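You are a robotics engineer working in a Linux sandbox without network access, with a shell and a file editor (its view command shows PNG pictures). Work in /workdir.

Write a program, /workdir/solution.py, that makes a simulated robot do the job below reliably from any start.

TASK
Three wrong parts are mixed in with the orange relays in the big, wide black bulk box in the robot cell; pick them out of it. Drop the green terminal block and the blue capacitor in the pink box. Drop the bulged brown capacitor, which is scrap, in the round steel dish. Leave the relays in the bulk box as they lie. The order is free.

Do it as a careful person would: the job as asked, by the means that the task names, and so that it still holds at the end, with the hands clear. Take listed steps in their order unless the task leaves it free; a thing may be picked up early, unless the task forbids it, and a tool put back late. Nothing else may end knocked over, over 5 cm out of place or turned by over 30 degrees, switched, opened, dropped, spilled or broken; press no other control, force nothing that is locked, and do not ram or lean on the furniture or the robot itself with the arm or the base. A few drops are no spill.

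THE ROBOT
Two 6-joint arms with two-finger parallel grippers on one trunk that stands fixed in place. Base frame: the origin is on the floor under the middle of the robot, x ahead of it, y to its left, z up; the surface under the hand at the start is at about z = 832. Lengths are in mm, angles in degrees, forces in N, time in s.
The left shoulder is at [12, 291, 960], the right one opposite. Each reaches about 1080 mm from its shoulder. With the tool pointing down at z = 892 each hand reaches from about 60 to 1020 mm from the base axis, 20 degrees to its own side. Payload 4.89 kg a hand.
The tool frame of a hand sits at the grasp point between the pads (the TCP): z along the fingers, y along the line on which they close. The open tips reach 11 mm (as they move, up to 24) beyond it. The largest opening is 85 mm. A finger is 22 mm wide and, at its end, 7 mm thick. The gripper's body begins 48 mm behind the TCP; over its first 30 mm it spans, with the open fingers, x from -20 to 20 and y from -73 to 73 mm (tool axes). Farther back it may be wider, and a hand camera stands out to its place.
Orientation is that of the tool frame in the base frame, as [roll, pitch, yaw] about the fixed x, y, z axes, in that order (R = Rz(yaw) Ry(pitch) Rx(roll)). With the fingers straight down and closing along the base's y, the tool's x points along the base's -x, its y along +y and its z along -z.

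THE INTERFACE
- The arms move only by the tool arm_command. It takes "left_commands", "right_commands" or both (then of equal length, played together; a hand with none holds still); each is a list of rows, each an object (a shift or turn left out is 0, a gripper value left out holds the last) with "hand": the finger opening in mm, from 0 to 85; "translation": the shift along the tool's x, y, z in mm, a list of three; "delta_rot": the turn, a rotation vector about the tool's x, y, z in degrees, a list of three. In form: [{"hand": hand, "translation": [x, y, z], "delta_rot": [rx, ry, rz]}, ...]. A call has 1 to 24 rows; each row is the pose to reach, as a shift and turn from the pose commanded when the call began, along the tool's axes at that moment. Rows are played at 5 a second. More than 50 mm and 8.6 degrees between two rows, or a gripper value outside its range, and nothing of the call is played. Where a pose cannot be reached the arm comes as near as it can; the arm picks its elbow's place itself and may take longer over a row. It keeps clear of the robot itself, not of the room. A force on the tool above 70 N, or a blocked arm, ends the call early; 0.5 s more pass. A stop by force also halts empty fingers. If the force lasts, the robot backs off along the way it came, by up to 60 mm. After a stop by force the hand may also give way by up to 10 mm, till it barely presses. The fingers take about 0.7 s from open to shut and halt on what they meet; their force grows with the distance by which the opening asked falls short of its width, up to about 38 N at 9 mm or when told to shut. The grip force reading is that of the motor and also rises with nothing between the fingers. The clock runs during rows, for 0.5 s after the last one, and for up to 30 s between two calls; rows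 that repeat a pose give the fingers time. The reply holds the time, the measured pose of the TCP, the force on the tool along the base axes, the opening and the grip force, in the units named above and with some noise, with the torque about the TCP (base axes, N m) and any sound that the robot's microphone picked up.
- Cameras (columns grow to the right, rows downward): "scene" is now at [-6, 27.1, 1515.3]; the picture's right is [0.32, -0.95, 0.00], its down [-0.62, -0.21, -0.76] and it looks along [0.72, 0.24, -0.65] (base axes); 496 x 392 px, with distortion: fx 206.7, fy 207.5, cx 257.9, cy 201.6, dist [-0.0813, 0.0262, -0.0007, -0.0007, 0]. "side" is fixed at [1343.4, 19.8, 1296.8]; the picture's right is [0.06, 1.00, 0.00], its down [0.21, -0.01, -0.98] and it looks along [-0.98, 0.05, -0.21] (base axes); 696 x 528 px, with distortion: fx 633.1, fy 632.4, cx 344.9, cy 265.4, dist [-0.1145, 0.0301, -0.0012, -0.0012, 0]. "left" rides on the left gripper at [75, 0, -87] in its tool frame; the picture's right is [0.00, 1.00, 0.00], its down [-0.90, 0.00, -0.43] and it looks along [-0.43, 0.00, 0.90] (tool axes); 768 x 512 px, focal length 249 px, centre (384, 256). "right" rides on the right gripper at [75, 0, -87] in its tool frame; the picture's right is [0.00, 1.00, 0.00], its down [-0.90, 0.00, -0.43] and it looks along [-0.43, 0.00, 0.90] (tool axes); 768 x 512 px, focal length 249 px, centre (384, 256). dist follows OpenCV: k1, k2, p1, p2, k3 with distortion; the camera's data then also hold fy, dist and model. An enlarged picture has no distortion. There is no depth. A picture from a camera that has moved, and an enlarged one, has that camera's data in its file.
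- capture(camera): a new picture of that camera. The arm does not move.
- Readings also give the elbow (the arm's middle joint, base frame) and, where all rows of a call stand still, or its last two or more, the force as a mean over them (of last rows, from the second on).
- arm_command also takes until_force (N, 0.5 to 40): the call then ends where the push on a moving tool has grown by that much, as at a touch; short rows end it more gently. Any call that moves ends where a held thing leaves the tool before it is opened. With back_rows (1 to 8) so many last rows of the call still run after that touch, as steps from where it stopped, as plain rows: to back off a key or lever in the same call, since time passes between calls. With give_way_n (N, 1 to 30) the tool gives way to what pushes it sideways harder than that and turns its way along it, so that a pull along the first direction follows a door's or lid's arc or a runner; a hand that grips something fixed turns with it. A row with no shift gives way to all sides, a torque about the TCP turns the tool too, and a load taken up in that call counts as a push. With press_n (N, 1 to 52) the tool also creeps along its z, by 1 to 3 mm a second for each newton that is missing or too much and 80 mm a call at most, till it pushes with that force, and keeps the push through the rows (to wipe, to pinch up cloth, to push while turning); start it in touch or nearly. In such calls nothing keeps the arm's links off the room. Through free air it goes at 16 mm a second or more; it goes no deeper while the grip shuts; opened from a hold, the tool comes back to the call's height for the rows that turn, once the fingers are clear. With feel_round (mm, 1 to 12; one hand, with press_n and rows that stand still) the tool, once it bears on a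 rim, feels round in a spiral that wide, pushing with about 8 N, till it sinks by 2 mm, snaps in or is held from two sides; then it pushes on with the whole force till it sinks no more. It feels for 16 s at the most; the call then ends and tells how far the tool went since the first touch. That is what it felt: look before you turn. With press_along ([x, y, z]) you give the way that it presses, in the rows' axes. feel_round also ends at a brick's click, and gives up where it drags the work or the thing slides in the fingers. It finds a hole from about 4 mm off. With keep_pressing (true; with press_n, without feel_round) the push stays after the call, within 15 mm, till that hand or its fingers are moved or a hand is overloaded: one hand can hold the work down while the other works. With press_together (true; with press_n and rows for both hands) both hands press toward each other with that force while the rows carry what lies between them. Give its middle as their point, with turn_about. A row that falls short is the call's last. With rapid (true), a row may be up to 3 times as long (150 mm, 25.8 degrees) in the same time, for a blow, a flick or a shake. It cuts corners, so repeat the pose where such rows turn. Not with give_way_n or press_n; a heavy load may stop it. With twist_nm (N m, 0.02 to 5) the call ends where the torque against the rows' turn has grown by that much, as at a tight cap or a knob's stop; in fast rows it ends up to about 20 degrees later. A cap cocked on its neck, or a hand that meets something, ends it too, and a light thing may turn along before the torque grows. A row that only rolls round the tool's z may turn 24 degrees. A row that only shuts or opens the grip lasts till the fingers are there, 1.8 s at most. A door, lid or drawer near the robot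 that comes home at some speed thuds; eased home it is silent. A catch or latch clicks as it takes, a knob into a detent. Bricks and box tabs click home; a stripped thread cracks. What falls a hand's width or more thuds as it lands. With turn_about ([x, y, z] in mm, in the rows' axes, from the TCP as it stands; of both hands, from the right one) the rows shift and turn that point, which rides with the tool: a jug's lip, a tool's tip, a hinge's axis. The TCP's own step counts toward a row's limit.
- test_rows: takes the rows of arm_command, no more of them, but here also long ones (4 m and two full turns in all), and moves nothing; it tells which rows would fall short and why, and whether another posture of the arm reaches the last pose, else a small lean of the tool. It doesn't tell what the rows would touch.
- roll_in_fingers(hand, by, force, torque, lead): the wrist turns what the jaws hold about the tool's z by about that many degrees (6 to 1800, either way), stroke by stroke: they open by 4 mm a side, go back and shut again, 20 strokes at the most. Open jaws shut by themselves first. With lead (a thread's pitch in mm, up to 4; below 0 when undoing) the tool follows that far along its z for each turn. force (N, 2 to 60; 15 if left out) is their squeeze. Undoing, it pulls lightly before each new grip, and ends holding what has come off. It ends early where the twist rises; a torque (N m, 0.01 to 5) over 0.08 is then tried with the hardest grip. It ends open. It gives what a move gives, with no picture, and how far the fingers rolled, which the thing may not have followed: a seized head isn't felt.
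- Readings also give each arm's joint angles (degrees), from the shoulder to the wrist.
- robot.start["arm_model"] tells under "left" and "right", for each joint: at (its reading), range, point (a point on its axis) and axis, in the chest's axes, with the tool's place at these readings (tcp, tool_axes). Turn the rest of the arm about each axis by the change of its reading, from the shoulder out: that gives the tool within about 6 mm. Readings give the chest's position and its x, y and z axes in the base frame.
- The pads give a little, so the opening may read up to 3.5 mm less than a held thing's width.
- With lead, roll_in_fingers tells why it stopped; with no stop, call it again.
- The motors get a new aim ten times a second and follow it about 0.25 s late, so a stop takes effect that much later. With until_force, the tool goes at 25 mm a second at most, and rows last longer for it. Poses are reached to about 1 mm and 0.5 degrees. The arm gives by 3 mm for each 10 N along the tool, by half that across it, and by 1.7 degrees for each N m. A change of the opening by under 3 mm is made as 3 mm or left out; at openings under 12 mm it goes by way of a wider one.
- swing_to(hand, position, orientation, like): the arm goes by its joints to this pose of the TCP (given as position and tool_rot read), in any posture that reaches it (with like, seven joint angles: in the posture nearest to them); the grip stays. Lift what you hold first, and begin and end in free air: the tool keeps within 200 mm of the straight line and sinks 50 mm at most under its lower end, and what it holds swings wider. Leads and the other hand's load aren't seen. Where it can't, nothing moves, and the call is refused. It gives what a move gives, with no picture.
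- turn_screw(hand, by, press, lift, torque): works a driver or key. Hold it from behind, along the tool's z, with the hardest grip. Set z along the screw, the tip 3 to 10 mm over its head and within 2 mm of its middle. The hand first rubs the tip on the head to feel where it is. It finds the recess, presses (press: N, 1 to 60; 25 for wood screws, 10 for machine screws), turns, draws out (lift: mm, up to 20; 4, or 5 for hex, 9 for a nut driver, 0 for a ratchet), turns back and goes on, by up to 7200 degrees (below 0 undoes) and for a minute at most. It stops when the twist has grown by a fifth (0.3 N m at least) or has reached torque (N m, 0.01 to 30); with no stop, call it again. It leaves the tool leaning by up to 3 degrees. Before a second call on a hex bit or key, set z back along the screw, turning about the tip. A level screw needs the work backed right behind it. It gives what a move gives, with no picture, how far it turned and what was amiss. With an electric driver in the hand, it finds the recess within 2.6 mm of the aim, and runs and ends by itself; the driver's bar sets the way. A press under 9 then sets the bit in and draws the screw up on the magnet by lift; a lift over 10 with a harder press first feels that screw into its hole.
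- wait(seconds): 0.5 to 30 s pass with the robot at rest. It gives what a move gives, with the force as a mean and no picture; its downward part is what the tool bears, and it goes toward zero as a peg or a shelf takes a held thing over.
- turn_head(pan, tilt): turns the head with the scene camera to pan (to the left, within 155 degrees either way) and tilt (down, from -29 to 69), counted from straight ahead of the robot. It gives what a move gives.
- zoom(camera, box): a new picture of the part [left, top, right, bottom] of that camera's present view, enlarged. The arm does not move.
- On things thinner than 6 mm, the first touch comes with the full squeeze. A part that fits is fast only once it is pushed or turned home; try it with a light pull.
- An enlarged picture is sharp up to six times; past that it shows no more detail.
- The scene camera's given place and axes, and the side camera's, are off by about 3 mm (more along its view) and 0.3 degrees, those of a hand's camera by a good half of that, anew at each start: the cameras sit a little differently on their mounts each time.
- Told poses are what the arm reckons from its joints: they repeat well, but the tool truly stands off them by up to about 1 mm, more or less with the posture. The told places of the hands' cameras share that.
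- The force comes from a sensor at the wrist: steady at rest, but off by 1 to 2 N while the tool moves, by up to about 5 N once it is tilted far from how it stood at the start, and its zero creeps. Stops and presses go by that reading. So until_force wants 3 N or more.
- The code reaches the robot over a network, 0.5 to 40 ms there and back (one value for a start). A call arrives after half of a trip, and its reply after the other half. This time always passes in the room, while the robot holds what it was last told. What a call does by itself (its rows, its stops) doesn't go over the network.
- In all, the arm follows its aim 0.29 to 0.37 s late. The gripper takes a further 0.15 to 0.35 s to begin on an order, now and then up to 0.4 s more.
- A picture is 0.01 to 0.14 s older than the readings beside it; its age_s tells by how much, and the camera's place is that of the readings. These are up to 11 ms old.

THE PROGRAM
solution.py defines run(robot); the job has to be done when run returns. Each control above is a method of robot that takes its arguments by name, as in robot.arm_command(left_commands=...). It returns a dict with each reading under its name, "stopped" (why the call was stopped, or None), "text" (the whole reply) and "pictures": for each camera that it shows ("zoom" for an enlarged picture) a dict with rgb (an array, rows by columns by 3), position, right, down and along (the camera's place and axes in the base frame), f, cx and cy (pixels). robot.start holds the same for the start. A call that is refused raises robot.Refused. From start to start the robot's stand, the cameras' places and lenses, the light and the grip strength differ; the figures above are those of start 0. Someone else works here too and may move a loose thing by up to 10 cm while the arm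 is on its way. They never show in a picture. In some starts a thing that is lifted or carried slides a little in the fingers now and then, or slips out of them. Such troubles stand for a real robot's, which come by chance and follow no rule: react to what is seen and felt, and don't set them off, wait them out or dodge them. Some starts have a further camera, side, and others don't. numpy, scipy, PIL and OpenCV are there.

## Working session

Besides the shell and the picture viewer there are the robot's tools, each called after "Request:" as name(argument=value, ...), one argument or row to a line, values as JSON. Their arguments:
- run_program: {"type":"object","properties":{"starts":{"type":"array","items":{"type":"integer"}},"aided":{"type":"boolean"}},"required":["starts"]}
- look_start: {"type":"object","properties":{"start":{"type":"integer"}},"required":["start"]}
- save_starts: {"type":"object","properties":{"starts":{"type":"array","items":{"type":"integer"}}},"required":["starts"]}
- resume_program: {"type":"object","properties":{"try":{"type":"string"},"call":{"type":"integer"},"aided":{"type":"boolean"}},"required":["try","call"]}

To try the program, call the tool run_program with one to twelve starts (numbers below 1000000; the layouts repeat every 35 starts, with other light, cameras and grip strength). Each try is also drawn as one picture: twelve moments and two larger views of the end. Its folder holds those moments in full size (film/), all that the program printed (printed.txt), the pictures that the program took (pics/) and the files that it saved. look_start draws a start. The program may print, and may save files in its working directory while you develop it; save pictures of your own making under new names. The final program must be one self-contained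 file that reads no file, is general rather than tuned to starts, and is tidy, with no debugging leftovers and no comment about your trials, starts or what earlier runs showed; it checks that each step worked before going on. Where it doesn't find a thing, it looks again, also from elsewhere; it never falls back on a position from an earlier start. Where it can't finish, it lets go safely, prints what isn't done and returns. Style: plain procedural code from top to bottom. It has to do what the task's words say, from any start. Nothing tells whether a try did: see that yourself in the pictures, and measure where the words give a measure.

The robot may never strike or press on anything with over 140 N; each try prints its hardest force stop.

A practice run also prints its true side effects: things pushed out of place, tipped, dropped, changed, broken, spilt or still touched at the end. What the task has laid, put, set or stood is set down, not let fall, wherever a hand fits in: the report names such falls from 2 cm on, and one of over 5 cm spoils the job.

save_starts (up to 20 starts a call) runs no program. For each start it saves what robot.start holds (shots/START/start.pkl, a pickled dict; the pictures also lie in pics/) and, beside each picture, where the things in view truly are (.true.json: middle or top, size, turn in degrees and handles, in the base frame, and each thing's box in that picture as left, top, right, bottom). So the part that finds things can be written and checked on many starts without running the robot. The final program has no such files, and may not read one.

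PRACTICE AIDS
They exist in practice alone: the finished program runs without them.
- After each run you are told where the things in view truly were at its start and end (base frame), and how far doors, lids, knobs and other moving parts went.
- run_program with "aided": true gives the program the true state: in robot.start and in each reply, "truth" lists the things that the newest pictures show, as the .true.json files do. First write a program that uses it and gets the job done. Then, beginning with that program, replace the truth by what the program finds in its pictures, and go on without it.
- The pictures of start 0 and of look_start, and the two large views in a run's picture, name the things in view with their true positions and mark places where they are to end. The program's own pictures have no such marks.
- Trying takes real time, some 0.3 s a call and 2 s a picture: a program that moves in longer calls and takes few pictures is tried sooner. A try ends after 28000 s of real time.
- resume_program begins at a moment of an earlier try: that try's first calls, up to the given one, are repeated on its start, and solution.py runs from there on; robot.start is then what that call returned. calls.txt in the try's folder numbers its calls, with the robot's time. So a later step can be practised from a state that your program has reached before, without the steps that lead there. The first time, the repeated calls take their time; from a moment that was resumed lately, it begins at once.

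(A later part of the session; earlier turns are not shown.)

```bash
cd /workdir && ls && ls dev runs | head -80 && wc -l dev/*.py && cat dev/mk.sh && cat dev/p1_head.py dev/p2_hand.py
```

```text
dev
pics
runs
shots
solution.py
start0
dev:
aided.py
brief.sh
data.py
mc.py
mk.sh
p1_head.py
p2_hand.py
p3_see.py
p4_plan.py
p5_act.py
sol.py
t1.py
t2.py
t3.py
t3b.py
t4.py
t5.py
vw.py
w_drag.py
w_log.py

runs:
003_start2
004_start2
005_start0
005_start1
005_start2
006_start10
006_start11
006_start12
006_start13
006_start14
006_start3
006_start4
006_start5
006_start6
006_start7
006_start8
006_start9
007_start15
007_start16
007_start17
007_start18
007_start19
007_start20
007_start21
007_start22
007_start23
007_start24
007_start25
007_start26
008_start0
008_start1
009_start1
009_start19
009_start23
009_start8
010_start3
011_start1
011_start14
011_start19
011_start23
011_start25
011_start8
   105 dev/aided.py
    16 dev/data.py
    56 dev/mc.py
    55 dev/p1_head.py
   100 dev/p2_hand.py
   303 dev/p3_see.py
   160 dev/p4_plan.py
   280 dev/p5_act.py
   898 dev/sol.py
    25 dev/t1.py
    16 dev/t2.py
    46 dev/t3.py
    17 dev/t3b.py
    27 dev/t4.py
     7 dev/t5.py
    11 dev/vw.py
    23 dev/w_drag.py
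    55 dev/w_log.py
  2200 total
#!/bin/bash
# mk.sh [wrapper]  -> dev/sol.py, and solution.py (+ optional dev wrapper)
cd /workdir
cat dev/p1_head.py dev/p2_hand.py dev/p3_see.py dev/p4_plan.py dev/p5_act.py > dev/sol.py
if [ -n "$1" ]; then cat dev/sol.py "$@" > solution.py; fi
"""Pick the three wrong parts out of the relays' bulk box and sort them.

The left arm does the work with its own camera; a feeder beside the bulk box bars the right arm's way.
Lengths are in mm and angles in degrees. A pose is [x, y, z, yaw, lean_x, lean_y]: the place of the TCP,
the hand's turn about the vertical, and how far the fingers lean toward the base's x and y.
"""
from itertools import product

import cv2
import numpy as np
from scipy.spatial import ConvexHull
from scipy.spatial.transform import Rotation

GREEN, BLUE, BROWN = "green terminal block", "blue capacitor", "bulged brown capacitor"
BULK, PINK, DISH = "black bulk box", "pink box", "steel dish"
RELAY = "orange relay"
JOB = {GREEN: PINK, BLUE: PINK, BROWN: DISH}

# Each way in which a thing can rest: its form, then its length, width and height.
CAPACITOR = [("roller", 28, 18, 18), ("drum", 18, 18, 28)]
SHAPES = {
    GREEN: [("block", 23, 19, 13), ("block", 23, 13, 19), ("block", 19, 13, 23)],
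    BLUE: CAPACITOR,
    BROWN: CAPACITOR,
    BULK: [("tub", 280, 240, 85)],
    PINK: [("tub", 100, 100, 50)],
    DISH: [("drum", 91, 91, 50)],
}
RELAY_HEIGHT = 15
# How far from its vessel's middle each part is let go, so that one does not land on another.
ASIDE = {GREEN: 17, BLUE: -17, BROWN: 0}
# Of each vessel: corner radius, the inside's inset at the rim and at the floor, and the depth.
WALLS = {BULK: (12, 5, 9, 81), PINK: (11, 4, 7, 47), DISH: (45.5, 1.5, 8, 46)}
# Hue range, least saturation and least brightness, after white balance.
COLOURS = {
    GREEN: (100, 160, 0.2, 0.18),
    BLUE: (185, 220, 0.24, 0.2),
    RELAY: (6, 42, 0.28, 0.15),
    PINK: (315, 360, 0.13, 0.25),
}

UP = np.array([0.0, 0.0, 1.0])
FINGERS_DOWN = np.diag([-1.0, 1.0, -1.0])
CAMERA_IN_TOOL = np.array([75.0, 0.0, -87.0])
AHEAD_OF_FINGERS = [144, 0, 624, 320]   # the part of the hand camera's view that is enlarged
WIDE_OPEN = 85
TOUCH = 5   # N

# Pairs of places for the left hand, high above the work, from which it surveys the cell.
LOOKOUTS = [
    ([620, 0, 1230], [600, -100, 1180]),
    ([680, 120, 1200], [560, 20, 1180]),
    ([560, 260, 1200], [480, 130, 1200]),
]
RIGHT_HAND_PARKED = [310, -260, 1340]


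# ---------------------------------------------------------------- the hand and the arm

def turn(yaw):
    """Rotation matrices about the vertical."""
    return Rotation.from_rotvec(np.multiply.outer(yaw, UP), degrees=True).as_matrix()


def tool_axes(poses):
    """The tool's axes, as matrix columns, for one pose or many."""
    lean = np.stack([poses[..., 5], -poses[..., 4], 0 * poses[..., 4]], -1)
    return Rotation.from_rotvec(lean, degrees=True).as_matrix() @ turn(poses[..., 3]) @ FINGERS_DOWN


def measured_axes(reading, side):
    return Rotation.from_euler("xyz", reading[side + "_tool_rot"], degrees=True).as_matrix()


def present_pose(cell):
    """The left hand's measured pose; its yaw is counted the way the wrist joint has turned."""
    now = cell["now"]
    axes = measured_axes(now, "left")
    slope = axes[:2, 2] / max(np.linalg.norm(axes[:2, 2]), 1e-9)
    lean = slope * np.degrees(np.arccos(np.clip(-axes[2, 2], -1, 1)))
    rest = axes.T @ tool_axes(np.array([0, 0, 0, 0, *lean]))
    yaw = np.degrees(np.arctan2(rest[1, 0], rest[0, 0]))
    joints = now["left_joint angles"]
    yaw += 360 * round((joints[6] - joints[0] - yaw) / 360)
    return np.array([*now["left_position"], yaw, *lean])


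def measure_arm(start):
    """Base point and link lengths of the left arm."""
    model = start["arm_model"]["left"]
    joints, tcp = np.array(model["point"]), np.array(model["tcp"])
    across = np.array(model["axis"][1])
    in_plane = joints - np.outer(joints @ across, across)
    return {
        "base": joints[0] + start["chest position"],
        "length": np.linalg.norm(in_plane[3] - in_plane[1]) + np.linalg.norm(in_plane[4] - in_plane[3]),
        "offset": (joints[0] - joints[5]) @ across,
        "wrist": abs((joints[6] - joints[5]) @ model["axis"][5]),
        "hand": (tcp - joints[5]) @ np.array(model["tool_axes"])[:, 2],
    }


def reachable(cell, poses):
    """Which poses the left arm takes with its elbow still bent and its wrist short of the stops."""
    arm = cell["arm"]
    fingers = tool_axes(poses)[..., 2]
    wrist = poses[..., :3] - arm["hand"] * fingers - arm["base"]
    radius = np.maximum(np.linalg.norm(wrist[..., :2], axis=-1), arm["offset"])
    bearing = np.degrees(np.arctan2(wrist[..., 1], wrist[..., 0]) + np.arcsin(arm["offset"] / radius))
    ahead, across = turn(bearing)[..., 0], turn(bearing)[..., 1]
    link = np.cross(fingers, across)
    end = wrist - arm["wrist"] * link / np.linalg.norm(link, axis=-1, keepdims=True)
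    stretch = np.hypot((end * ahead).sum(-1), end[..., 2]) / arm["length"]
    return (stretch > 0.45) & (stretch < 0.988) & (abs(poses[..., 3] - bearing) < 163)


def finger_length(opening):
    """How far the tips reach beyond the TCP."""
    return np.interp(opening, [25, 34, 50, 70, 85], [23.7, 23, 21, 16, 11])


def loft(spacing, *sections):
    """Points on a body that runs through rectangular sections (z, x0, x1, y0, y1)."""
    points = []
    for first, last in zip(sections, sections[1:]):
        for z, x0, x1, y0, y1 in np.linspace(first, last, int(abs(last[0] - first[0]) / spacing) + 2):
            xs = np.linspace(x0, x1, int((x1 - x0) / spacing) + 2)
            ys = np.linspace(y0, y1, int((y1 - y0) / spacing) + 2)[1:-1]
            points += [(x, y, z) for x in xs for y in (y0, y1)] + [(x, y, z) for y in ys for x in (x0, x1)]
    return np.array(points)


def hand_pieces(opening):
    """Convex pieces of the hand as points in the tool frame; the first two are the fingertips."""
    tip, gap = finger_length(opening), opening / 2
    pivot = np.interp(opening, [18, 85], [-65, -85])
    jaw = [
        loft(3, (tip, -11, 11, gap, gap + 7), (tip - 10, -11, 11, gap, gap + 14)),
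        loft(7, (tip - 10, -11, 11, gap, gap + 14), (tip - 36, -11, 11, gap, gap + 14)),
        loft(9, (tip - 34, -20, 20, gap, gap + 11), (-75, -20, 20, 4, 22)),
        loft(7, (tip - 40, -14, 14, gap + 4, gap + 27), (tip - 47, -14, 14, gap + 4, gap + 32),
             (pivot, -14, 14, 48, 69), (pivot - 9, -14, 14, 48, 69)),
    ]
    body = [
        loft(12, (-48, -20, 20, -20, 20), (-80, -22, 22, -43, 43), (-98, -38, 38, -40, 40)),
        loft(25, (-98, -38, 38, -40, 40), (-190, -40, 40, -40, 40), (-290, -50, 50, -50, 50)),
        loft(10, (-80, -60, -36, -20, 20), (-122, -60, -36, -20, 20)),
        loft(7, (-81, 83, 87, -15, 15), (-91, 60, 91, -15, 15), (-107, 66, 98, -15, 15)),
    ]
    return [piece * [1, side, 1] for piece in jaw for side in (1, -1)] + body


def in_base(poses, points):
    """Points of the tool frame in the base frame, for one pose or many."""
    return points @ np.swapaxes(tool_axes(poses), -1, -2) + poses[..., None, :3]
```

```bash
cd /workdir && cat dev/p3_see.py
```

```text
# ---------------------------------------------------------------- seeing

def project(view, points):
    """Pixel column and row of points, and their depth."""
    rays = np.asarray(points) - view["position"]
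    depth = rays @ view["along"]
    scale = view["f"] / np.maximum(depth, 1)
    return view["cx"] + scale * (rays @ view["right"]), view["cy"] + scale * (rays @ view["down"]), depth


def at_level(view, points, level):
    """Where the camera's rays through points meet a level plane."""
    rays = np.asarray(points) - view["position"]
    return view["position"] + rays * ((level - view["position"][2]) / rays[..., 2])[..., None]


def crossing(first, first_point, second, second_point):
    """The point on the first camera's ray that comes nearest to the second camera's ray."""
    rays = np.column_stack([first_point - first["position"], second["position"] - second_point])
    along = np.linalg.lstsq(rays, second["position"] - first["position"], rcond=None)[0]
    return first["position"] + along[0] * rays[:, 0]


def white_point(rgb):
    """The camera's colour cast, from the grey machinery that fills a wide picture."""
    pixels = rgb.reshape(-1, 3)[::5].astype(np.float32)
    high, low = pixels.max(1), pixels.min(1)
    grey = pixels[(high > 70) & (high < 235) & (low > 0.65 * high)]
    return np.median(grey / grey.mean(1, keepdims=True), 0) if len(grey) else np.ones(3, np.float32)


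def prepare(picture, white, pose, opening):
    """Add to a picture its balanced colours and the mask of what the hand leaves in view."""
    view = dict(picture)
    rgb = cv2.GaussianBlur(view["rgb"].astype(np.float32) / (255 * white), (0, 0), 0.7)
    view["hue"], view["sat"], view["val"] = cv2.split(cv2.cvtColor(rgb, cv2.COLOR_RGB2HSV))
    free = np.ones(rgb.shape[:2], np.uint8)
    for piece in hand_pieces(opening)[:9]:
        column, row, depth = project(view, in_base(pose, piece))
        corners = np.column_stack([column, row])[depth > 5].round().astype(np.int32)
        cv2.fillConvexPoly(free, cv2.convexHull(corners), 0)
    view["free"] = cv2.erode(free, disc(view["f"] / 100)) > 0
    return view


def disc(radius):
    size = 2 * max(1, round(radius)) + 1
    return cv2.getStructuringElement(cv2.MORPH_ELLIPSE, (size, size))


def coloured(view, name, level):
    """Mask of the pixels that have a thing's colour; level is about the height where it lies."""
    if name == BULK:
        grey = np.percentile(view["val"][view["free"]], 95)
        return (view["val"] < 0.38 * grey) | (view["sat"] > 0.3)
    low, high, saturation, brightness = COLOURS[RELAY if name == BROWN else name]
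    mask = (view["hue"] >= low) & (view["hue"] <= high) & (view["val"] > brightness) & view["free"]
    mask &= view["sat"] > saturation * np.maximum(1, 0.3 / (view["val"] + 0.01))
    if name != BROWN or not mask.any():
        return mask
    # Brown has the relays' hue, but lacks their wide bright faces.
    per_mm = view["f"] / (view["position"][2] - level)
    bright = mask & (view["val"] > max(0.5, 0.72 * np.percentile(view["val"][mask], 80)))
    faces = cv2.morphologyEx(bright.astype(np.uint8), cv2.MORPH_OPEN, disc(4 * per_mm))
    return mask & (cv2.dilate(faces, disc(1.5 * per_mm)) == 0)


def evidence(view, name, level):
    """Per pixel: 1 where it shows the thing's colour, -1 where it does not, 0 where it is hidden."""
    if name not in view:
        colour = np.uint8(coloured(view, name, level))
        votes = np.full(colour.shape, -1, np.float32)
        if name in (BLUE, BROWN):
            # A capacitor has a white stripe, which counts half.
            per_mm = view["f"] / (view["position"][2] - level)
            stripe = cv2.morphologyEx(view["val"], cv2.MORPH_TOPHAT, disc(6 * per_mm)) > 0.15
            stripe = stripe & (view["sat"] < 0.36) & cv2.dilate(colour, disc(9 * per_mm))
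            votes[cv2.morphologyEx(colour | stripe, cv2.MORPH_CLOSE, disc(1.5 * per_mm)) > 0] = 0.5
        votes[colour > 0] = 1
        view[name] = votes * view["free"]
    return view[name]


def from_above(view, image, centre, half, step):
    """Resample an image on the level square round centre: rows run along x, columns along y."""
    offsets = np.arange(-round(half / step), round(half / step) + 1) * step
    x, y = np.meshgrid(offsets, offsets, indexing="ij")
    column, row, _ = project(view, centre + np.stack([x, y, 0 * x], -1))
    return cv2.remap(image, column.astype(np.float32), row.astype(np.float32), cv2.INTER_LINEAR)


def faces_of(shape):
    """The outlines of a shape's two ends, about its middle."""
    form, length, width, height = shape
    angles = np.radians(np.arange(0, 360, 15) + 7.5)
    cos, sin, one = np.cos(angles), np.sin(angles), np.ones(len(angles))
    if form == "roller":
        return [np.column_stack([end * one * length, cos * width, sin * height]) / 2 for end in (1, -1)]
    if form == "drum":
        return [np.column_stack([cos * length, sin * width, end * one * height]) / 2 for end in (1, -1)]
    corner, taper = (11, 4) if form == "tub" else (0, 0)
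    rim = np.column_stack([np.sign(cos) * (length / 2 - corner) + corner * cos,
                           np.sign(sin) * (width / 2 - corner) + corner * sin, one * height / 2])
    return [rim, rim * [1, 1, -1] - taper * np.column_stack([np.sign(cos), np.sign(sin), 0 * one])]


def stencil(view, thing, half, step):
    """The coloured part of a thing as the view shows it, on the grid of from_above."""
    centre, middle = thing["centre"], round(half / step)
    ends = [centre + face @ turn(thing["yaw"]).T for face in faces_of(thing["shape"])]
    flat = [np.int32(16 * ((at_level(view, end, centre[2]) - centre)[:, 1::-1] / step + middle)) for end in ends]
    image = np.zeros((2 * middle + 1, 2 * middle + 1), np.uint8)
    cv2.fillConvexPoly(image, cv2.convexHull(np.vstack(flat)), 1, shift=4)
    if thing["shape"][0] in ("roller", "drum"):
        for end, outline in zip(ends, flat):
            if (view["position"] - end.mean(0)) @ (end.mean(0) - centre) > 0:
                cv2.fillConvexPoly(image, cv2.convexHull(outline), 0, shift=4)
    return image.astype(np.float32)


def match(view, name, centre, spread, like=None):
    """Fit a thing's outline to one view, at centre's level and within spread of it.

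    With like, its way of resting is kept and its yaw only trimmed. The result's fit is the overlap of
    outline and colour, from 0 to 1; seen is the share of the outline that the view could show.
    """
    size = max(SHAPES[name][0][1:])
    step, half = size ** 0.5 / 11, 0.95 * size
    votes = from_above(view, evidence(view, name, centre[2]), centre, half + spread, step)
    best = {"score": -np.inf}

    def attempt(shape, yaw):
        thing = {"name": name, "shape": shape, "yaw": yaw, "centre": centre}
        outline = stencil(view, thing, half, step)
        scores = cv2.GaussianBlur(cv2.matchTemplate(votes, outline, cv2.TM_CCORR), (0, 0), 1.5)
        peak = np.array(np.unravel_index(scores.argmax(), scores.shape))
        if scores.max() > best["score"]:
            shift = np.append((peak - (len(scores) - 1) / 2) * step, 0)
            best.update(thing, centre=centre + shift, score=scores.max(), outline=outline, peak=peak)

    for shape in [] if like else SHAPES[name]:
        for yaw in [0] if shape[0] == "drum" else range(-90, 90, 10):
            attempt(shape, yaw)
    shape, yaw = (like or best)["shape"], (like or best)["yaw"]
    for trim in (0, -1, 1, -2, 2, -3.5, 3.5, -5, 5, -7, 7):
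        attempt(shape, yaw + trim)
    inside, (row, column) = best.pop("outline") > 0, best.pop("peak")
    patch = votes[row:row + len(inside), column:column + len(inside)]
    fringe = (cv2.dilate(inside.astype(np.uint8), disc(0.2 * size / step)) > 0) & ~inside
    own, shown = patch > 0.75, inside & (patch != 0)
    covered = min((inside & (patch > 0)).sum(), 3 * (inside & own).sum())
    best["fit"] = covered / max(shown.sum() + (own & fringe).sum(), 1)
    best["seen"] = shown.sum() / max(inside.sum(), 1)
    return best


def in_stereo(name, top, side, centre, spread):
    """Fit a thing near centre in two views: the top one gives its place, the other one its height."""
    thing = match(top, name, centre, spread)
    for _ in range(2):
        other = match(side, name, thing["centre"], spread, thing)
        thing = match(top, name, crossing(top, thing["centre"], side, other["centre"]), spread / 2, thing)
    return dict(thing, fit=min(thing["fit"], other["fit"] + 0.15), seen=min(thing["seen"], other["seen"]))


def blobs(view, name, level):
    """Where the larger patches of a thing's colour lie, if they are at that level."""
    radius = SHAPES[name][0][2] / 8 * view["f"] / (view["position"][2] - level)
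    mask = cv2.morphologyEx(np.uint8(evidence(view, name, level) > 0), cv2.MORPH_OPEN, disc(radius))
    _, _, stats, middles = cv2.connectedComponentsWithStats(mask)
    column, row = middles[1 + np.argsort(-stats[1:, cv2.CC_STAT_AREA])[:10]].T
    rays = np.outer(column - view["cx"], view["right"]) + np.outer(row - view["cy"], view["down"])
    rays += view["f"] * view["along"]
    return at_level(view, view["position"] + rays[rays[:, 2] < -0.5 * np.linalg.norm(rays, axis=1)], level)


def glimpses(view, name, level):
    """What one view shows that could be a part lying at that level, the best fit first."""
    parts = [match(view, name, point, 14) for point in blobs(view, name, level)]
    return sorted((part for part in parts if part["fit"] > 0.4), key=lambda part: -part["fit"])


def sightings(name, top, side, level):
    """What two views agree on as being the coloured thing, the best fit first."""
    _, length, width, _ = SHAPES[name][0]
    agreement = cv2.blur(evidence(side, name, level), (round(width * side["f"] / 330),) * 2)
    levels = level + np.arange(-140.0, 80.0, 2)
    things = []
    for point in blobs(top, name, level):
        points = at_level(top, np.tile(point, (len(levels), 1)), levels)
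        column, row, _ = project(side, points)
        votes = cv2.remap(agreement, np.float32([column]), np.float32([row]), cv2.INTER_LINEAR, borderValue=-1)[0]
        if votes.max() > 0:
            things.append(in_stereo(name, top, side, points[(votes - abs(levels - level) / 500).argmax()], length / 2))
    things = [thing for thing in things if thing["fit"] > 0.62 and thing["seen"] > 0.5]
    return sorted(things, key=lambda thing: -thing["fit"])


def relay_heap(first, second, ahead):
    """The middle of the relays: on the level where the orange of two views coincides best."""
    best = (0, None)
    for level in np.arange(first["position"][2] - 650, first["position"][2] - 150, 4):
        centre = np.append(ahead, level)
        one, two = (from_above(view, np.float32(coloured(view, RELAY, level)), centre, 450, 3) for view in (first, second))
        shared = cv2.blur(one * two, (61, 61))
        score = shared.max() * (one * two).sum() / max((one + two).sum(), 1)
        if score > best[0] and shared.max() > 0.04:
            best = (score, centre + np.append(np.argwhere(shared > 0.8 * shared.max()).mean(0) * 3 - 450, 0))
    return best[1]


def rim_level(vessel):
    return vessel["centre"][2] + vessel["shape"][3] / 2


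def floor_level(vessel):
    return rim_level(vessel) - WALLS[vessel["name"]][3]


def beyond_rim(vessel, points):
    """How far points lie outside a vessel's outline, seen from above; below 0 inside it."""
    corner = WALLS[vessel["name"]][0]
    local = (points - vessel["centre"]) @ turn(vessel["yaw"])
    over = abs(local[..., :2]) - np.array(vessel["shape"][1:3]) / 2 + corner
    return np.linalg.norm(np.maximum(over, 0), axis=-1) + np.minimum(over.max(-1), 0) - corner


def contains(vessel, point):
    return beyond_rim(vessel, point) < -4 and floor_level(vessel) - 15 < point[2] < rim_level(vessel)


def slope_of(image):
    """An image's gradient as complex numbers."""
    return cv2.Sobel(image, cv2.CV_32F, 0, 1) + 1j * cv2.Sobel(image, cv2.CV_32F, 1, 0)


def fit_rim(vessel, views, spread, rises=(0,), turns=(0,)):
    """Shift a vessel by up to spread, and raise and turn it, to where its rim's edges show best."""
    step = 1.5
    half = round((vessel["shape"][1] / 2 + 12) / step)
    x, y = np.mgrid[-half:half + 1, -half:half + 1] * step
    greys = [cv2.GaussianBlur(np.log(view["val"] + 0.1), (0, 0), 0.6) for view in views]
    best = {"fit": -1}
    for rise in rises:
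        rim, edges = np.append(vessel["centre"][:2], rim_level(vessel) + rise), 0
        for view, grey in zip(views, greys):
            slope = slope_of(from_above(view, grey, rim, spread + half * step, step))
            free = from_above(view, np.float32(view["free"]), rim, spread + half * step, step)
            edges += cv2.erode(free, disc(2)) * slope ** 2 / (abs(slope) ** 2 + 0.03) / len(views)
        for angle in turns:
            turned = dict(vessel, yaw=vessel["yaw"] + angle)
            distance = np.float32(beyond_rim(turned, rim + np.stack([x, y, 0 * x], -1)))
            ring = sum(np.exp(-((distance + inset) / 1.5) ** 2) for inset in (0, WALLS[vessel["name"]][1]))
            ring = ring / ring.sum() * np.exp(2j * np.angle(slope_of(distance)))
            scores = sum(cv2.matchTemplate(np.float32(part(edges)), np.float32(part(ring)), cv2.TM_CCORR)
                         for part in (np.real, np.imag))
            if scores.max() > best["fit"]:
                shift = (np.array(np.unravel_index(scores.argmax(), scores.shape)) - (len(scores) - 1) / 2) * step
                best = dict(turned, centre=vessel["centre"] + [*shift, rise], fit=scores.max())
    return best


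def vessel_near(name, view, centre):
    """The vessel as one view shows it near centre and at that height, or None."""
    if name == DISH:
        dish = fit_rim({"name": DISH, "shape": SHAPES[DISH][0], "yaw": 0, "centre": centre}, [view], 130)
        return dish if dish["fit"] > 0.45 else None
    box = match(view, name, centre, 120)
    if box["fit"] < 0.65 or box["seen"] < 0.4:
        return None
    return box if name == PINK else fit_rim(box, [view], 24, turns=range(-3, 4))


def vessels_in(first, second, ahead):
    """The vessels that two views from high up show, by name."""
    heap = relay_heap(first, second, ahead)
    if heap is None:
        return {}
    floor = heap[2] - 0.6 * RELAY_HEIGHT
    found = {BULK: vessel_near(BULK, second, np.append(heap[:2], floor + WALLS[BULK][3] - SHAPES[BULK][0][3] / 2))}
    found[PINK] = next(iter(sightings(PINK, first, second, floor + 40)), None)
    dish = {"name": DISH, "shape": SHAPES[DISH][0], "yaw": 0, "centre": np.append(ahead, floor)}
    dish = fit_rim(dish, [first, second], 400, rises=range(0, 70, 6))
    dish = fit_rim(dish, [first, second], 12, rises=range(-6, 7))
    found[DISH] = dish if dish["fit"] > 0.6 else None
    return {name: vessel for name, vessel in found.items() if vessel}


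def still_there(cell, view, part):
    """False if a close view shows the part's place without the part's colour."""
    _, length, width, height = part["shape"]
    grid = np.array(list(product(np.linspace(-0.4, 0.4, 9), np.linspace(-0.45, 0.45, 9), [0.2])))
    points = part["centre"] + grid * [length, width, height] @ turn(part["yaw"]).T
    column, row, _ = project(view, points)
    pixels = tuple(np.clip([row, column], 0, np.subtract(view["free"].shape, 1)[:, None]).astype(int))
    shown = view["free"][pixels]
    for vessel in cell["vessels"].values():
        if contains(vessel, part["centre"]):
            shown &= beyond_rim(vessel, at_level(view, points, rim_level(vessel))) < -10
    colour = coloured(view, RELAY if part["name"] == BROWN else part["name"], part["centre"][2])
    return shown.mean() < 0.3 or colour[pixels][shown].mean() > 0.15
```

```bash
cd /workdir && cat dev/p4_plan.py dev/p5_act.py
```

```text
# ---------------------------------------------------------------- planning

def travel_height(cell):
    """The TCP's height at which the fingers and a held part pass over every rim."""
    return max(rim_level(vessel) for vessel in cell["vessels"].values()) + 52


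def feeder_side(cell):
    """The least y that the hand may reach: the feeder stands right behind the bulk box's right wall."""
    box = cell["vessels"][BULK]
    return box["centre"][1] + (faces_of(box["shape"])[0] @ turn(box["yaw"]).T)[:, 1].min()


def feeder_room(cell, poses):
    """How far the wide open hand stays from the feeder's side."""
    points = np.vstack(hand_pieces(WIDE_OPEN))
    extremes = points[ConvexHull(points).vertices]
    return poses[:, 1] + (tool_axes(poses)[:, 1] @ extremes.T).min(1) - feeder_side(cell)


def backed_off(poses, height):
    """Poses drawn back along the fingers until the TCP is at a height."""
    fingers = tool_axes(poses)[..., 2]
    shift = fingers * ((height - poses[..., 2]) / fingers[..., 2])[..., None]
    return poses + np.concatenate([shift, 0 * shift], -1)


def outward(cell, point):
    """The level direction from the arm's base to a point."""
    way = point[:2] - cell["arm"]["base"][:2]
    return way / np.linalg.norm(way)


def viewing_pose(cell, spot, camera, rise):
    """A pose, rise above travel height, with the camera near (x, y) and the spot clear of the fingers."""
    shifts = range(-200, 201, 20)
    x, y, yaw, lean = np.array(list(product(shifts, shifts, range(-210, 181, 30), (0, 10, 20, 30))), float).T
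    poses = np.column_stack([camera[0] + x, camera[1] + y, 0 * x + travel_height(cell) + rise, yaw,
                             np.outer(lean, outward(cell, spot))])
    axes = tool_axes(poses)
    poses[:, :2] -= (axes @ CAMERA_IN_TOOL)[:, :2]
    rays = np.einsum("nij,ni->nj", axes, spot - poses[:, :3]) - CAMERA_IN_TOOL
    ahead, aside = np.degrees(np.arctan2(rays[:, :2].T, rays[:, 2]))
    cost = np.hypot(x, y) + 0.6 * lean + 0.1 * abs(yaw - present_pose(cell)[3])
    cost += 5 * np.maximum(abs(ahead + 8) - 10, 0) + 5 * np.maximum(abs(aside) - 35, 0)
    return poses[np.where(reachable(cell, poses) & (feeder_room(cell, poses) > 5), cost, np.inf).argmin()]


def neighbour_gaps(view, part):
    """Map, in mm steps round the part, of the distance to the relays and the other parts."""
    mask = sum(coloured(view, name, part["centre"][2]) for name in (RELAY, GREEN, BLUE))
    others = np.uint8(from_above(view, np.float32(mask), part["centre"], 80, 1) > 0.5)
    others[cv2.dilate(stencil(view, part, 80, 1), disc(3)) > 0] = 0
    return cv2.distanceTransform(1 - cv2.morphologyEx(others, cv2.MORPH_OPEN, disc(2)), cv2.DIST_L2, 5)


def neighbour_room(part, gaps, points):
    """How far points are from the things that lie round the part."""
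    offsets = points - part["centre"]
    cells = np.clip(offsets[..., :2] + len(gaps) / 2, 0, len(gaps) - 1).astype(int)
    return np.maximum(gaps[cells[..., 0], cells[..., 1]], offsets[..., 2] + part["shape"][3] / 2 - RELAY_HEIGHT - 2)


def wall_room(cell, part, points):
    """How far points are from the vessels' walls, on the part's side of them, and from the feeder."""
    room = points[..., 1] - feeder_side(cell)
    for name, vessel in cell["vessels"].items():
        _, at_rim, at_floor, depth = WALLS[name]
        below, beside = rim_level(vessel) - points[..., 2], beyond_rim(vessel, points)
        if contains(vessel, part["centre"]):
            beside = -beside - np.interp(below, [0, depth], [at_rim, at_floor])
        room = np.minimum(room, np.maximum(beside, -below))
    return room


def hand_points(opening):
    """Points all over the hand, and over the gap between its fingertips."""
    gap = product((-11, 0, 11), np.linspace(-opening / 2, opening / 2, 12), [finger_length(opening)])
    return np.vstack(hand_pieces(opening) + [list(gap)])


def best_fitting(cell, part, gaps, poses, openings, cost):
    """Index of the pose in reach that has the best mix of low cost and room round the hand, or None.

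    The hand widens toward the wrist, so where it fits at the end it also gets there along its fingers.
    """
    for pose in cell["failed"]:
        cost = cost + 6 * (abs(poses - pose) < [12, 12, 20, 20, 10, 10]).all(1)
    usable = reachable(cell, poses) & reachable(cell, backed_off(poses, travel_height(cell)))
    hands = {opening: hand_points(opening) for opening in set(openings)}
    best, least = None, 15
    for index in np.flatnonzero(usable)[cost[usable].argsort()]:
        if cost[index] >= least:
            break
        points = in_base(poses[index], hands[openings[index]])
        room = neighbour_room(part, gaps, points).min()
        if room >= 1.5:
            room = min(room, wall_room(cell, part, points).min())
        total = cost[index] + 1.2 * max(7 - room, 0)
        if room >= 1.5 and total < least:
            best, least = index, total
    return best


def plan_grasp(cell, part, gaps):
    """A deep grasp with the fingertips on the floor, as (pose, opening, width gripped), or None."""
    form, length, width, height = part["shape"]
    quarter, skew, pitch, roll, shift, play = np.array(list(product(
        range(-3, 4), (0, -12, 12, -24, 24), range(-42, 43, 6), range(-15, 16, 5), (0, -5, 5), (7, 4)))).T
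    yaw = part["yaw"] + 90 * quarter + skew
    lean = np.einsum("nij,jn->ni", turn(yaw)[:, :2, :2], [pitch, roll])
    poses = np.column_stack([np.zeros((len(yaw), 3)), yaw, lean])
    axes = tool_axes(poses)
    outline = np.vstack(faces_of(part["shape"])) @ turn(part["yaw"]).T
    openings = 2 * np.round(abs(axes[..., 1] @ outline.T).max(1) + play)
    lowest = 11 * abs(axes[:, 2, 0]) + (openings / 2 + 7) * abs(axes[:, 2, 1])
    hold = (height / 2 + shift * axes[:, 2, 0] - lowest) / -axes[:, 2, 2]   # from the part's middle to the tips
    poses[:, :3] = (part["centre"] + shift[:, None] * axes[..., 0]
                    + (hold - finger_length(openings))[:, None] * axes[..., 2])

    lengthwise = quarter % 2 == 1
    cost = 0.06 * abs(pitch) + 0.1 * abs(roll) + 0.15 * abs(skew) + 0.2 * abs(shift) + 0.003 * abs(yaw)
    cost += 1.2 * np.maximum(height / 2 - hold, 0) + 0.8 * (7 - play) + 4 * (lengthwise & (form == "roller"))
    best = best_fitting(cell, part, gaps, poses, openings, np.where(hold > 3, cost, np.inf))
    return None if best is None else (poses[best], openings[best], length if lengthwise[best] else width)


def plan_slide(cell, part, gaps):
    """For a hemmed-in part: a pose with the shut fingertips on top of it and a way to open floor, or None."""
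    leans = range(-42, 43, 7)
    poses = np.array(list(product([0.0], [0], [0], range(-210, 181, 15), leans, leans)))
    corners = in_base(poses, np.array(list(product((-11, 11), (-7, 7), [finger_length(0)]))))
    lowest = corners[..., 2:] < corners[..., 2:].min(1, keepdims=True) + 1
    poses[:, :3] = part["centre"] + UP * part["shape"][3] / 2 - (corners * lowest).sum(1) / lowest.sum(1)
    cost = 0.12 * np.hypot(poses[:, 4], poses[:, 5]) + 0.003 * abs(poses[:, 3])
    best = best_fitting(cell, part, gaps, poses, np.zeros(len(poses)), cost)
    if best is None:
        return None

    ways = np.vstack([length * turn(np.arange(0, 360, 10))[..., 0] for length in (15, 25, 35)])
    paths = part["centre"] + np.linspace(0, 1, 8)[:, None, None] * ways
    outline = np.vstack(faces_of(part["shape"])) @ turn(part["yaw"]).T * [1, 1, 0]
    bumps = (neighbour_room(part, gaps, paths[2:, :, None] + outline) < 1).any(2).mean(0)
    hand_room = wall_room(cell, part, in_base(poses[best], hand_points(0)) + ways[:, None]).min(1)
    gain = np.minimum(neighbour_room(part, gaps, paths[-1]), 35) + np.minimum(wall_room(cell, part, paths[-1]), 70)
    gain -= 0.4 * ways[:, :2] @ outward(cell, part["centre"]) + 100 * bumps + 1000 * (hand_room < 1)
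    return poses[best], ways[gain.argmax()]


def release_pose(cell, name):
    """Where the hand lets a part go: low in its vessel, and as upright as the arm's reach allows."""
    vessel = cell["vessels"][JOB[name]]
    yaw = (vessel["yaw"] + 45) % 90 - 45
    tips = vessel["centre"] + turn(yaw) @ [ASIDE[name], 0, -10]
    poses = np.array([[0, 0, 0, yaw, *(lean * outward(cell, tips))] for lean in range(0, 28, 3)])
    poses[:, :3] = tips - finger_length(20) * tool_axes(poses)[..., 2]
    usable = reachable(cell, poses) & reachable(cell, backed_off(poses, travel_height(cell)))
    return poses[usable.argmax()] if usable.any() else None


# ---------------------------------------------------------------- moving and looking

def rows_between(reading, side, positions, axes):
    """Rows of arm_command that lead a hand from its measured pose through these poses."""
    start = measured_axes(reading, side)
    shifts = (positions - reading[side + "_position"]) @ start
    turns = Rotation.from_matrix(start.T @ axes).as_rotvec(degrees=True)
    return [{"translation": shift.tolist(), "delta_rot": turned.tolist()} for shift, turned in zip(shifts, turns)]


def move(cell, pose, opening=None, until_force=None):
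    """Move the left hand straight to a pose. False if that force, or a lost part, ended the move early."""
    guard = {"until_force": until_force} if until_force else {}
    while True:
        start = present_pose(cell)
        way = pose - start
        count = int(max(np.linalg.norm(way[:3]) / 25, (abs(way[3]) + np.linalg.norm(way[4:])) / 7)) + 1
        poses = start + np.outer(np.arange(1, count + 1)[:24] / count, way)
        if abs(way[3]) > 10 and BULK in cell["vessels"]:
            # A turning hand swings its camera round; it does so farther from the feeder.
            poses[:count - 1, 1] += np.clip(-feeder_room(cell, poses), 0, 40)[:count - 1]
        rows = rows_between(cell["now"], "left", poses[:, :3], tool_axes(poses))
        if opening is not None:
            rows = [dict(row, hand=float(opening)) for row in rows]
        cell["now"] = cell["robot"].arm_command(left_commands=rows, **guard)
        stopped = cell["now"]["stopped"]
        if stopped and not guard and "held" not in stopped:
            raise RuntimeError(stopped)
        if stopped or count <= 24:
            return not stopped


def arrived(cell, pose, within=3):
    return np.abs(present_pose(cell) - pose).max() < within


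def set_fingers(cell, opening):
    """Open or shut the left hand where it stands."""
    cell["now"] = cell["robot"].arm_command(left_commands=[{"hand": float(opening)}] * 3)


def holding(cell, width):
    return abs(cell["now"]["left_gripper_width"] - width) < 4.5


def withdraw(cell):
    """Draw the hand back along its fingers to travel height, also if a part is lost on the way."""
    top = backed_off(present_pose(cell), travel_height(cell))
    if present_pose(cell)[2] < top[2] - 3 and not move(cell, top):
        move(cell, top)


def park_right_arm(cell):
    """Lift the right hand and draw it back, out of the left arm's way."""
    for goal in ([*cell["now"]["right_position"][:2], RIGHT_HAND_PARKED[2]], RIGHT_HAND_PARKED):
        positions = np.linspace(cell["now"]["right_position"], goal, 11)[1:]
        axes = np.tile(measured_axes(cell["now"], "right"), (10, 1, 1))
        cell["now"] = cell["robot"].arm_command(right_commands=rows_between(cell["now"], "right", positions, axes))
        if cell["now"]["stopped"]:
            raise RuntimeError(cell["now"]["stopped"])


def look(cell, enlarged=False):
    """A new view from the left hand's camera."""
    if enlarged:
        picture = cell["robot"].zoom(camera="left", box=AHEAD_OF_FINGERS)["pictures"]["zoom"]
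    else:
        picture = cell["robot"].capture(camera="left")["pictures"]["left"]
    if "white" not in cell:
        cell["white"] = white_point(picture["rgb"])
    return prepare(picture, cell["white"], present_pose(cell), cell["now"]["left_gripper_width"])


def look_at(cell, spot, offset=(0, 0), rise=0):
    """Open the empty hand and view a spot from above, with the camera about that far aside."""
    move(cell, viewing_pose(cell, spot, spot[:2] + offset, rise), WIDE_OPEN)
    return look(cell, enlarged=True)


def survey(cell, wanted):
    """View the cell from one pair of lookouts after another till the wanted vessels are found."""
    wanted = set(wanted)
    for pair in LOOKOUTS:
        views = []
        for place in pair:
            pose = np.array([*place, 0, 0, 0.0])
            if not move(cell, pose):
                move(cell, pose)
            views.append(look(cell))
        found = vessels_in(*views, np.mean(pair, 0)[:2] + [40, 50])
        cell["vessels"].update({name: found[name] for name in wanted & set(found)})
        wanted -= set(found)
        if not wanted:
            return True
    return False


def follow_vessel(cell, name, view):
    """Bring a vessel's place up to date from a view, or failing that by a new survey."""
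    vessel = vessel_near(name, view, cell["vessels"][name]["centre"])
    if vessel:
        cell["vessels"][name] = vessel
    return bool(vessel) or survey(cell, [name])


# ---------------------------------------------------------------- the job

def likely_spots(cell, name):
    """Search from high up, the bulk box first and then all round, and yield where the part seems to lie."""
    level = floor_level(cell["vessels"][BULK]) + SHAPES[name][0][3] / 2
    box = cell["vessels"][BULK]["centre"][:2]
    between = np.mean([vessel["centre"][:2] for vessel in cell["vessels"].values()], 0)
    for place in [box, between, box + [-60, 0], box + [60, 0], *(between + list(product((-200, 0, 120), (-120, 160))))]:
        view = look_at(cell, np.append(place, level), (-60, 0), rise=110)
        if place is box and not follow_vessel(cell, BULK, view):
            return
        yield from (part["centre"] for part in glimpses(view, name, level)[:2])
        if name in cell["let go at"]:
            yield np.append(cell["let go at"].pop(name), level)


def locate(cell, name):
    """Find a part in two close views, one of them from right above. Returns it and that view, or None."""
    for spot in likely_spots(cell, name):
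        for _ in range(3):
            box = cell["vessels"][BULK]
            aside = box["centre"][:2] - spot[:2]
            if not contains(box, spot) or np.linalg.norm(aside) < 60:
                aside = -outward(cell, spot)
            side = look_at(cell, spot, 90 * aside / np.linalg.norm(aside))
            top = look_at(cell, spot)
            parts = sightings(name, top, side, spot[2])
            if not parts:
                break
            if np.linalg.norm(parts[0]["centre"] - spot) < 20:
                return on_floor(cell, parts[0], top), top
            spot = parts[0]["centre"]
    return None


def on_floor(cell, part, view):
    """A part that lies about on the bulk box's floor, set exactly on it."""
    box = cell["vessels"][BULK]
    level = floor_level(box) + part["shape"][3] / 2
    if contains(box, part["centre"]) and part["centre"][2] < level + 9:
        return dict(part, centre=at_level(view, part["centre"], level))
    return part


def feel_down(cell, part, pose, opening):
    """Come down to a pose at the part till the fingertips touch. False if the part is gone or the way barred."""
    hover = backed_off(pose, travel_height(cell))
    move(cell, hover, opening)
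    if arrived(cell, hover) and move(cell, backed_off(pose, pose[2] + 32), until_force=TOUCH):
        if not still_there(cell, look(cell), part):
            return False
        move(cell, backed_off(pose, pose[2] - 7), until_force=TOUCH)
        if present_pose(cell)[2] < pose[2] + 7:
            return True
    cell["failed"].append(pose)
    return False


def slide(cell, part, pose, way):
    """Draw a part along the floor under the shut fingertips."""
    if feel_down(cell, part, pose, 0):
        pressed = present_pose(cell) - [0, 0, 1.5, 0, 0, 0]
        move(cell, pressed)
        move(cell, pressed + [*way, 0, 0, 0], until_force=2 * TOUCH)
    withdraw(cell)


def pick(cell, part, pose, opening, width):
    """Grip a part just above the floor and lift it. True if it is held."""
    held = feel_down(cell, part, pose, opening)
    if held:
        low = present_pose(cell)
        move(cell, backed_off(low, low[2] + 0.4 + finger_length(width) - finger_length(opening)))
        cell["taken at"] = present_pose(cell), opening
        set_fingers(cell, 0)
        held = holding(cell, width)
        if not held:
            cell["failed"].append(pose)
            set_fingers(cell, opening)
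    withdraw(cell)
    return held and holding(cell, width)


def deliver(cell, name, width):
    """Carry the held part to its vessel, make sure that it is below, and let go low inside it."""
    for _ in range(5):
        pose = release_pose(cell, name)
        if pose is None:
            break
        move(cell, backed_off(pose, travel_height(cell)))
        if not holding(cell, width):
            break
        before = cell["vessels"][JOB[name]]["centre"]
        if not follow_vessel(cell, JOB[name], look(cell)):
            break
        if np.linalg.norm(cell["vessels"][JOB[name]]["centre"] - before) > 10 or not holding(cell, width):
            continue
        pose = release_pose(cell, name)
        if pose is not None and arrived(cell, backed_off(pose, travel_height(cell)), 12):
            move(cell, pose, until_force=TOUCH)
        if present_pose(cell)[2] < pose[2] + 15:
            set_fingers(cell, width + 9)
            break
        withdraw(cell)
    cell["let go at"][name] = present_pose(cell)[:2]
    withdraw(cell)


def put_back(cell):
    """If the hand still holds something, lay it down where it was taken."""
    if cell["now"]["left_gripper_width"] > 8 and cell["now"]["left_gripper_force"] > 10:
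        pose, opening = cell["taken at"]
        withdraw(cell)
        move(cell, backed_off(pose, travel_height(cell)))
        move(cell, backed_off(pose, pose[2] + 2), until_force=TOUCH)
        set_fingers(cell, opening)
    withdraw(cell)


def is_sorted(cell, name):
    """Look straight down into a part's vessel: does the part lie in it?"""
    centre = cell["vessels"][JOB[name]]["centre"]
    view = look_at(cell, centre)
    vessel = vessel_near(JOB[name], view, centre)
    if not vessel:
        return False
    cell["vessels"][JOB[name]] = vessel
    level = floor_level(vessel) + SHAPES[name][0][3] / 2
    return any(contains(vessel, part["centre"]) for part in glimpses(view, name, level))


def sort_part(cell, name):
    """Bring one part to its vessel, starting over after any mishap. True once it is seen there."""
    for _ in range(8):
        found = locate(cell, name)
        if not found:
            return False
        part, view = found
        if contains(cell["vessels"][JOB[name]], part["centre"]):
            return True
        gaps = neighbour_gaps(view, part)
        grasp = plan_grasp(cell, part, gaps)
        if not grasp:
            push = plan_slide(cell, part, gaps)
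            if not push:
                return False
            slide(cell, part, *push)
        elif pick(cell, part, *grasp):
            deliver(cell, name, cell["now"]["left_gripper_width"])
            put_back(cell)
            if is_sorted(cell, name):
                return True
    return False


def run(robot):
    cell = {"robot": robot, "now": robot.start, "arm": measure_arm(robot.start),
            "vessels": {}, "failed": [], "let go at": {}}
    to_do = list(JOB)
    try:
        park_right_arm(cell)
        if not survey(cell, WALLS):
            print("Not found:", ", ".join(name for name in WALLS if name not in cell["vessels"]))
        for name in 2 * list(JOB):
            if name in to_do and {BULK, JOB[name]} <= set(cell["vessels"]) and sort_part(cell, name):
                to_do.remove(name)
    except (RuntimeError, robot.Refused) as trouble:
        print("Stopped:", trouble)
        put_back(cell)
    for name in to_do:
        print(f"Not done: the {name} is not seen in the {JOB[name]}.")
    if not to_do:
        print("All three parts are sorted.")
```

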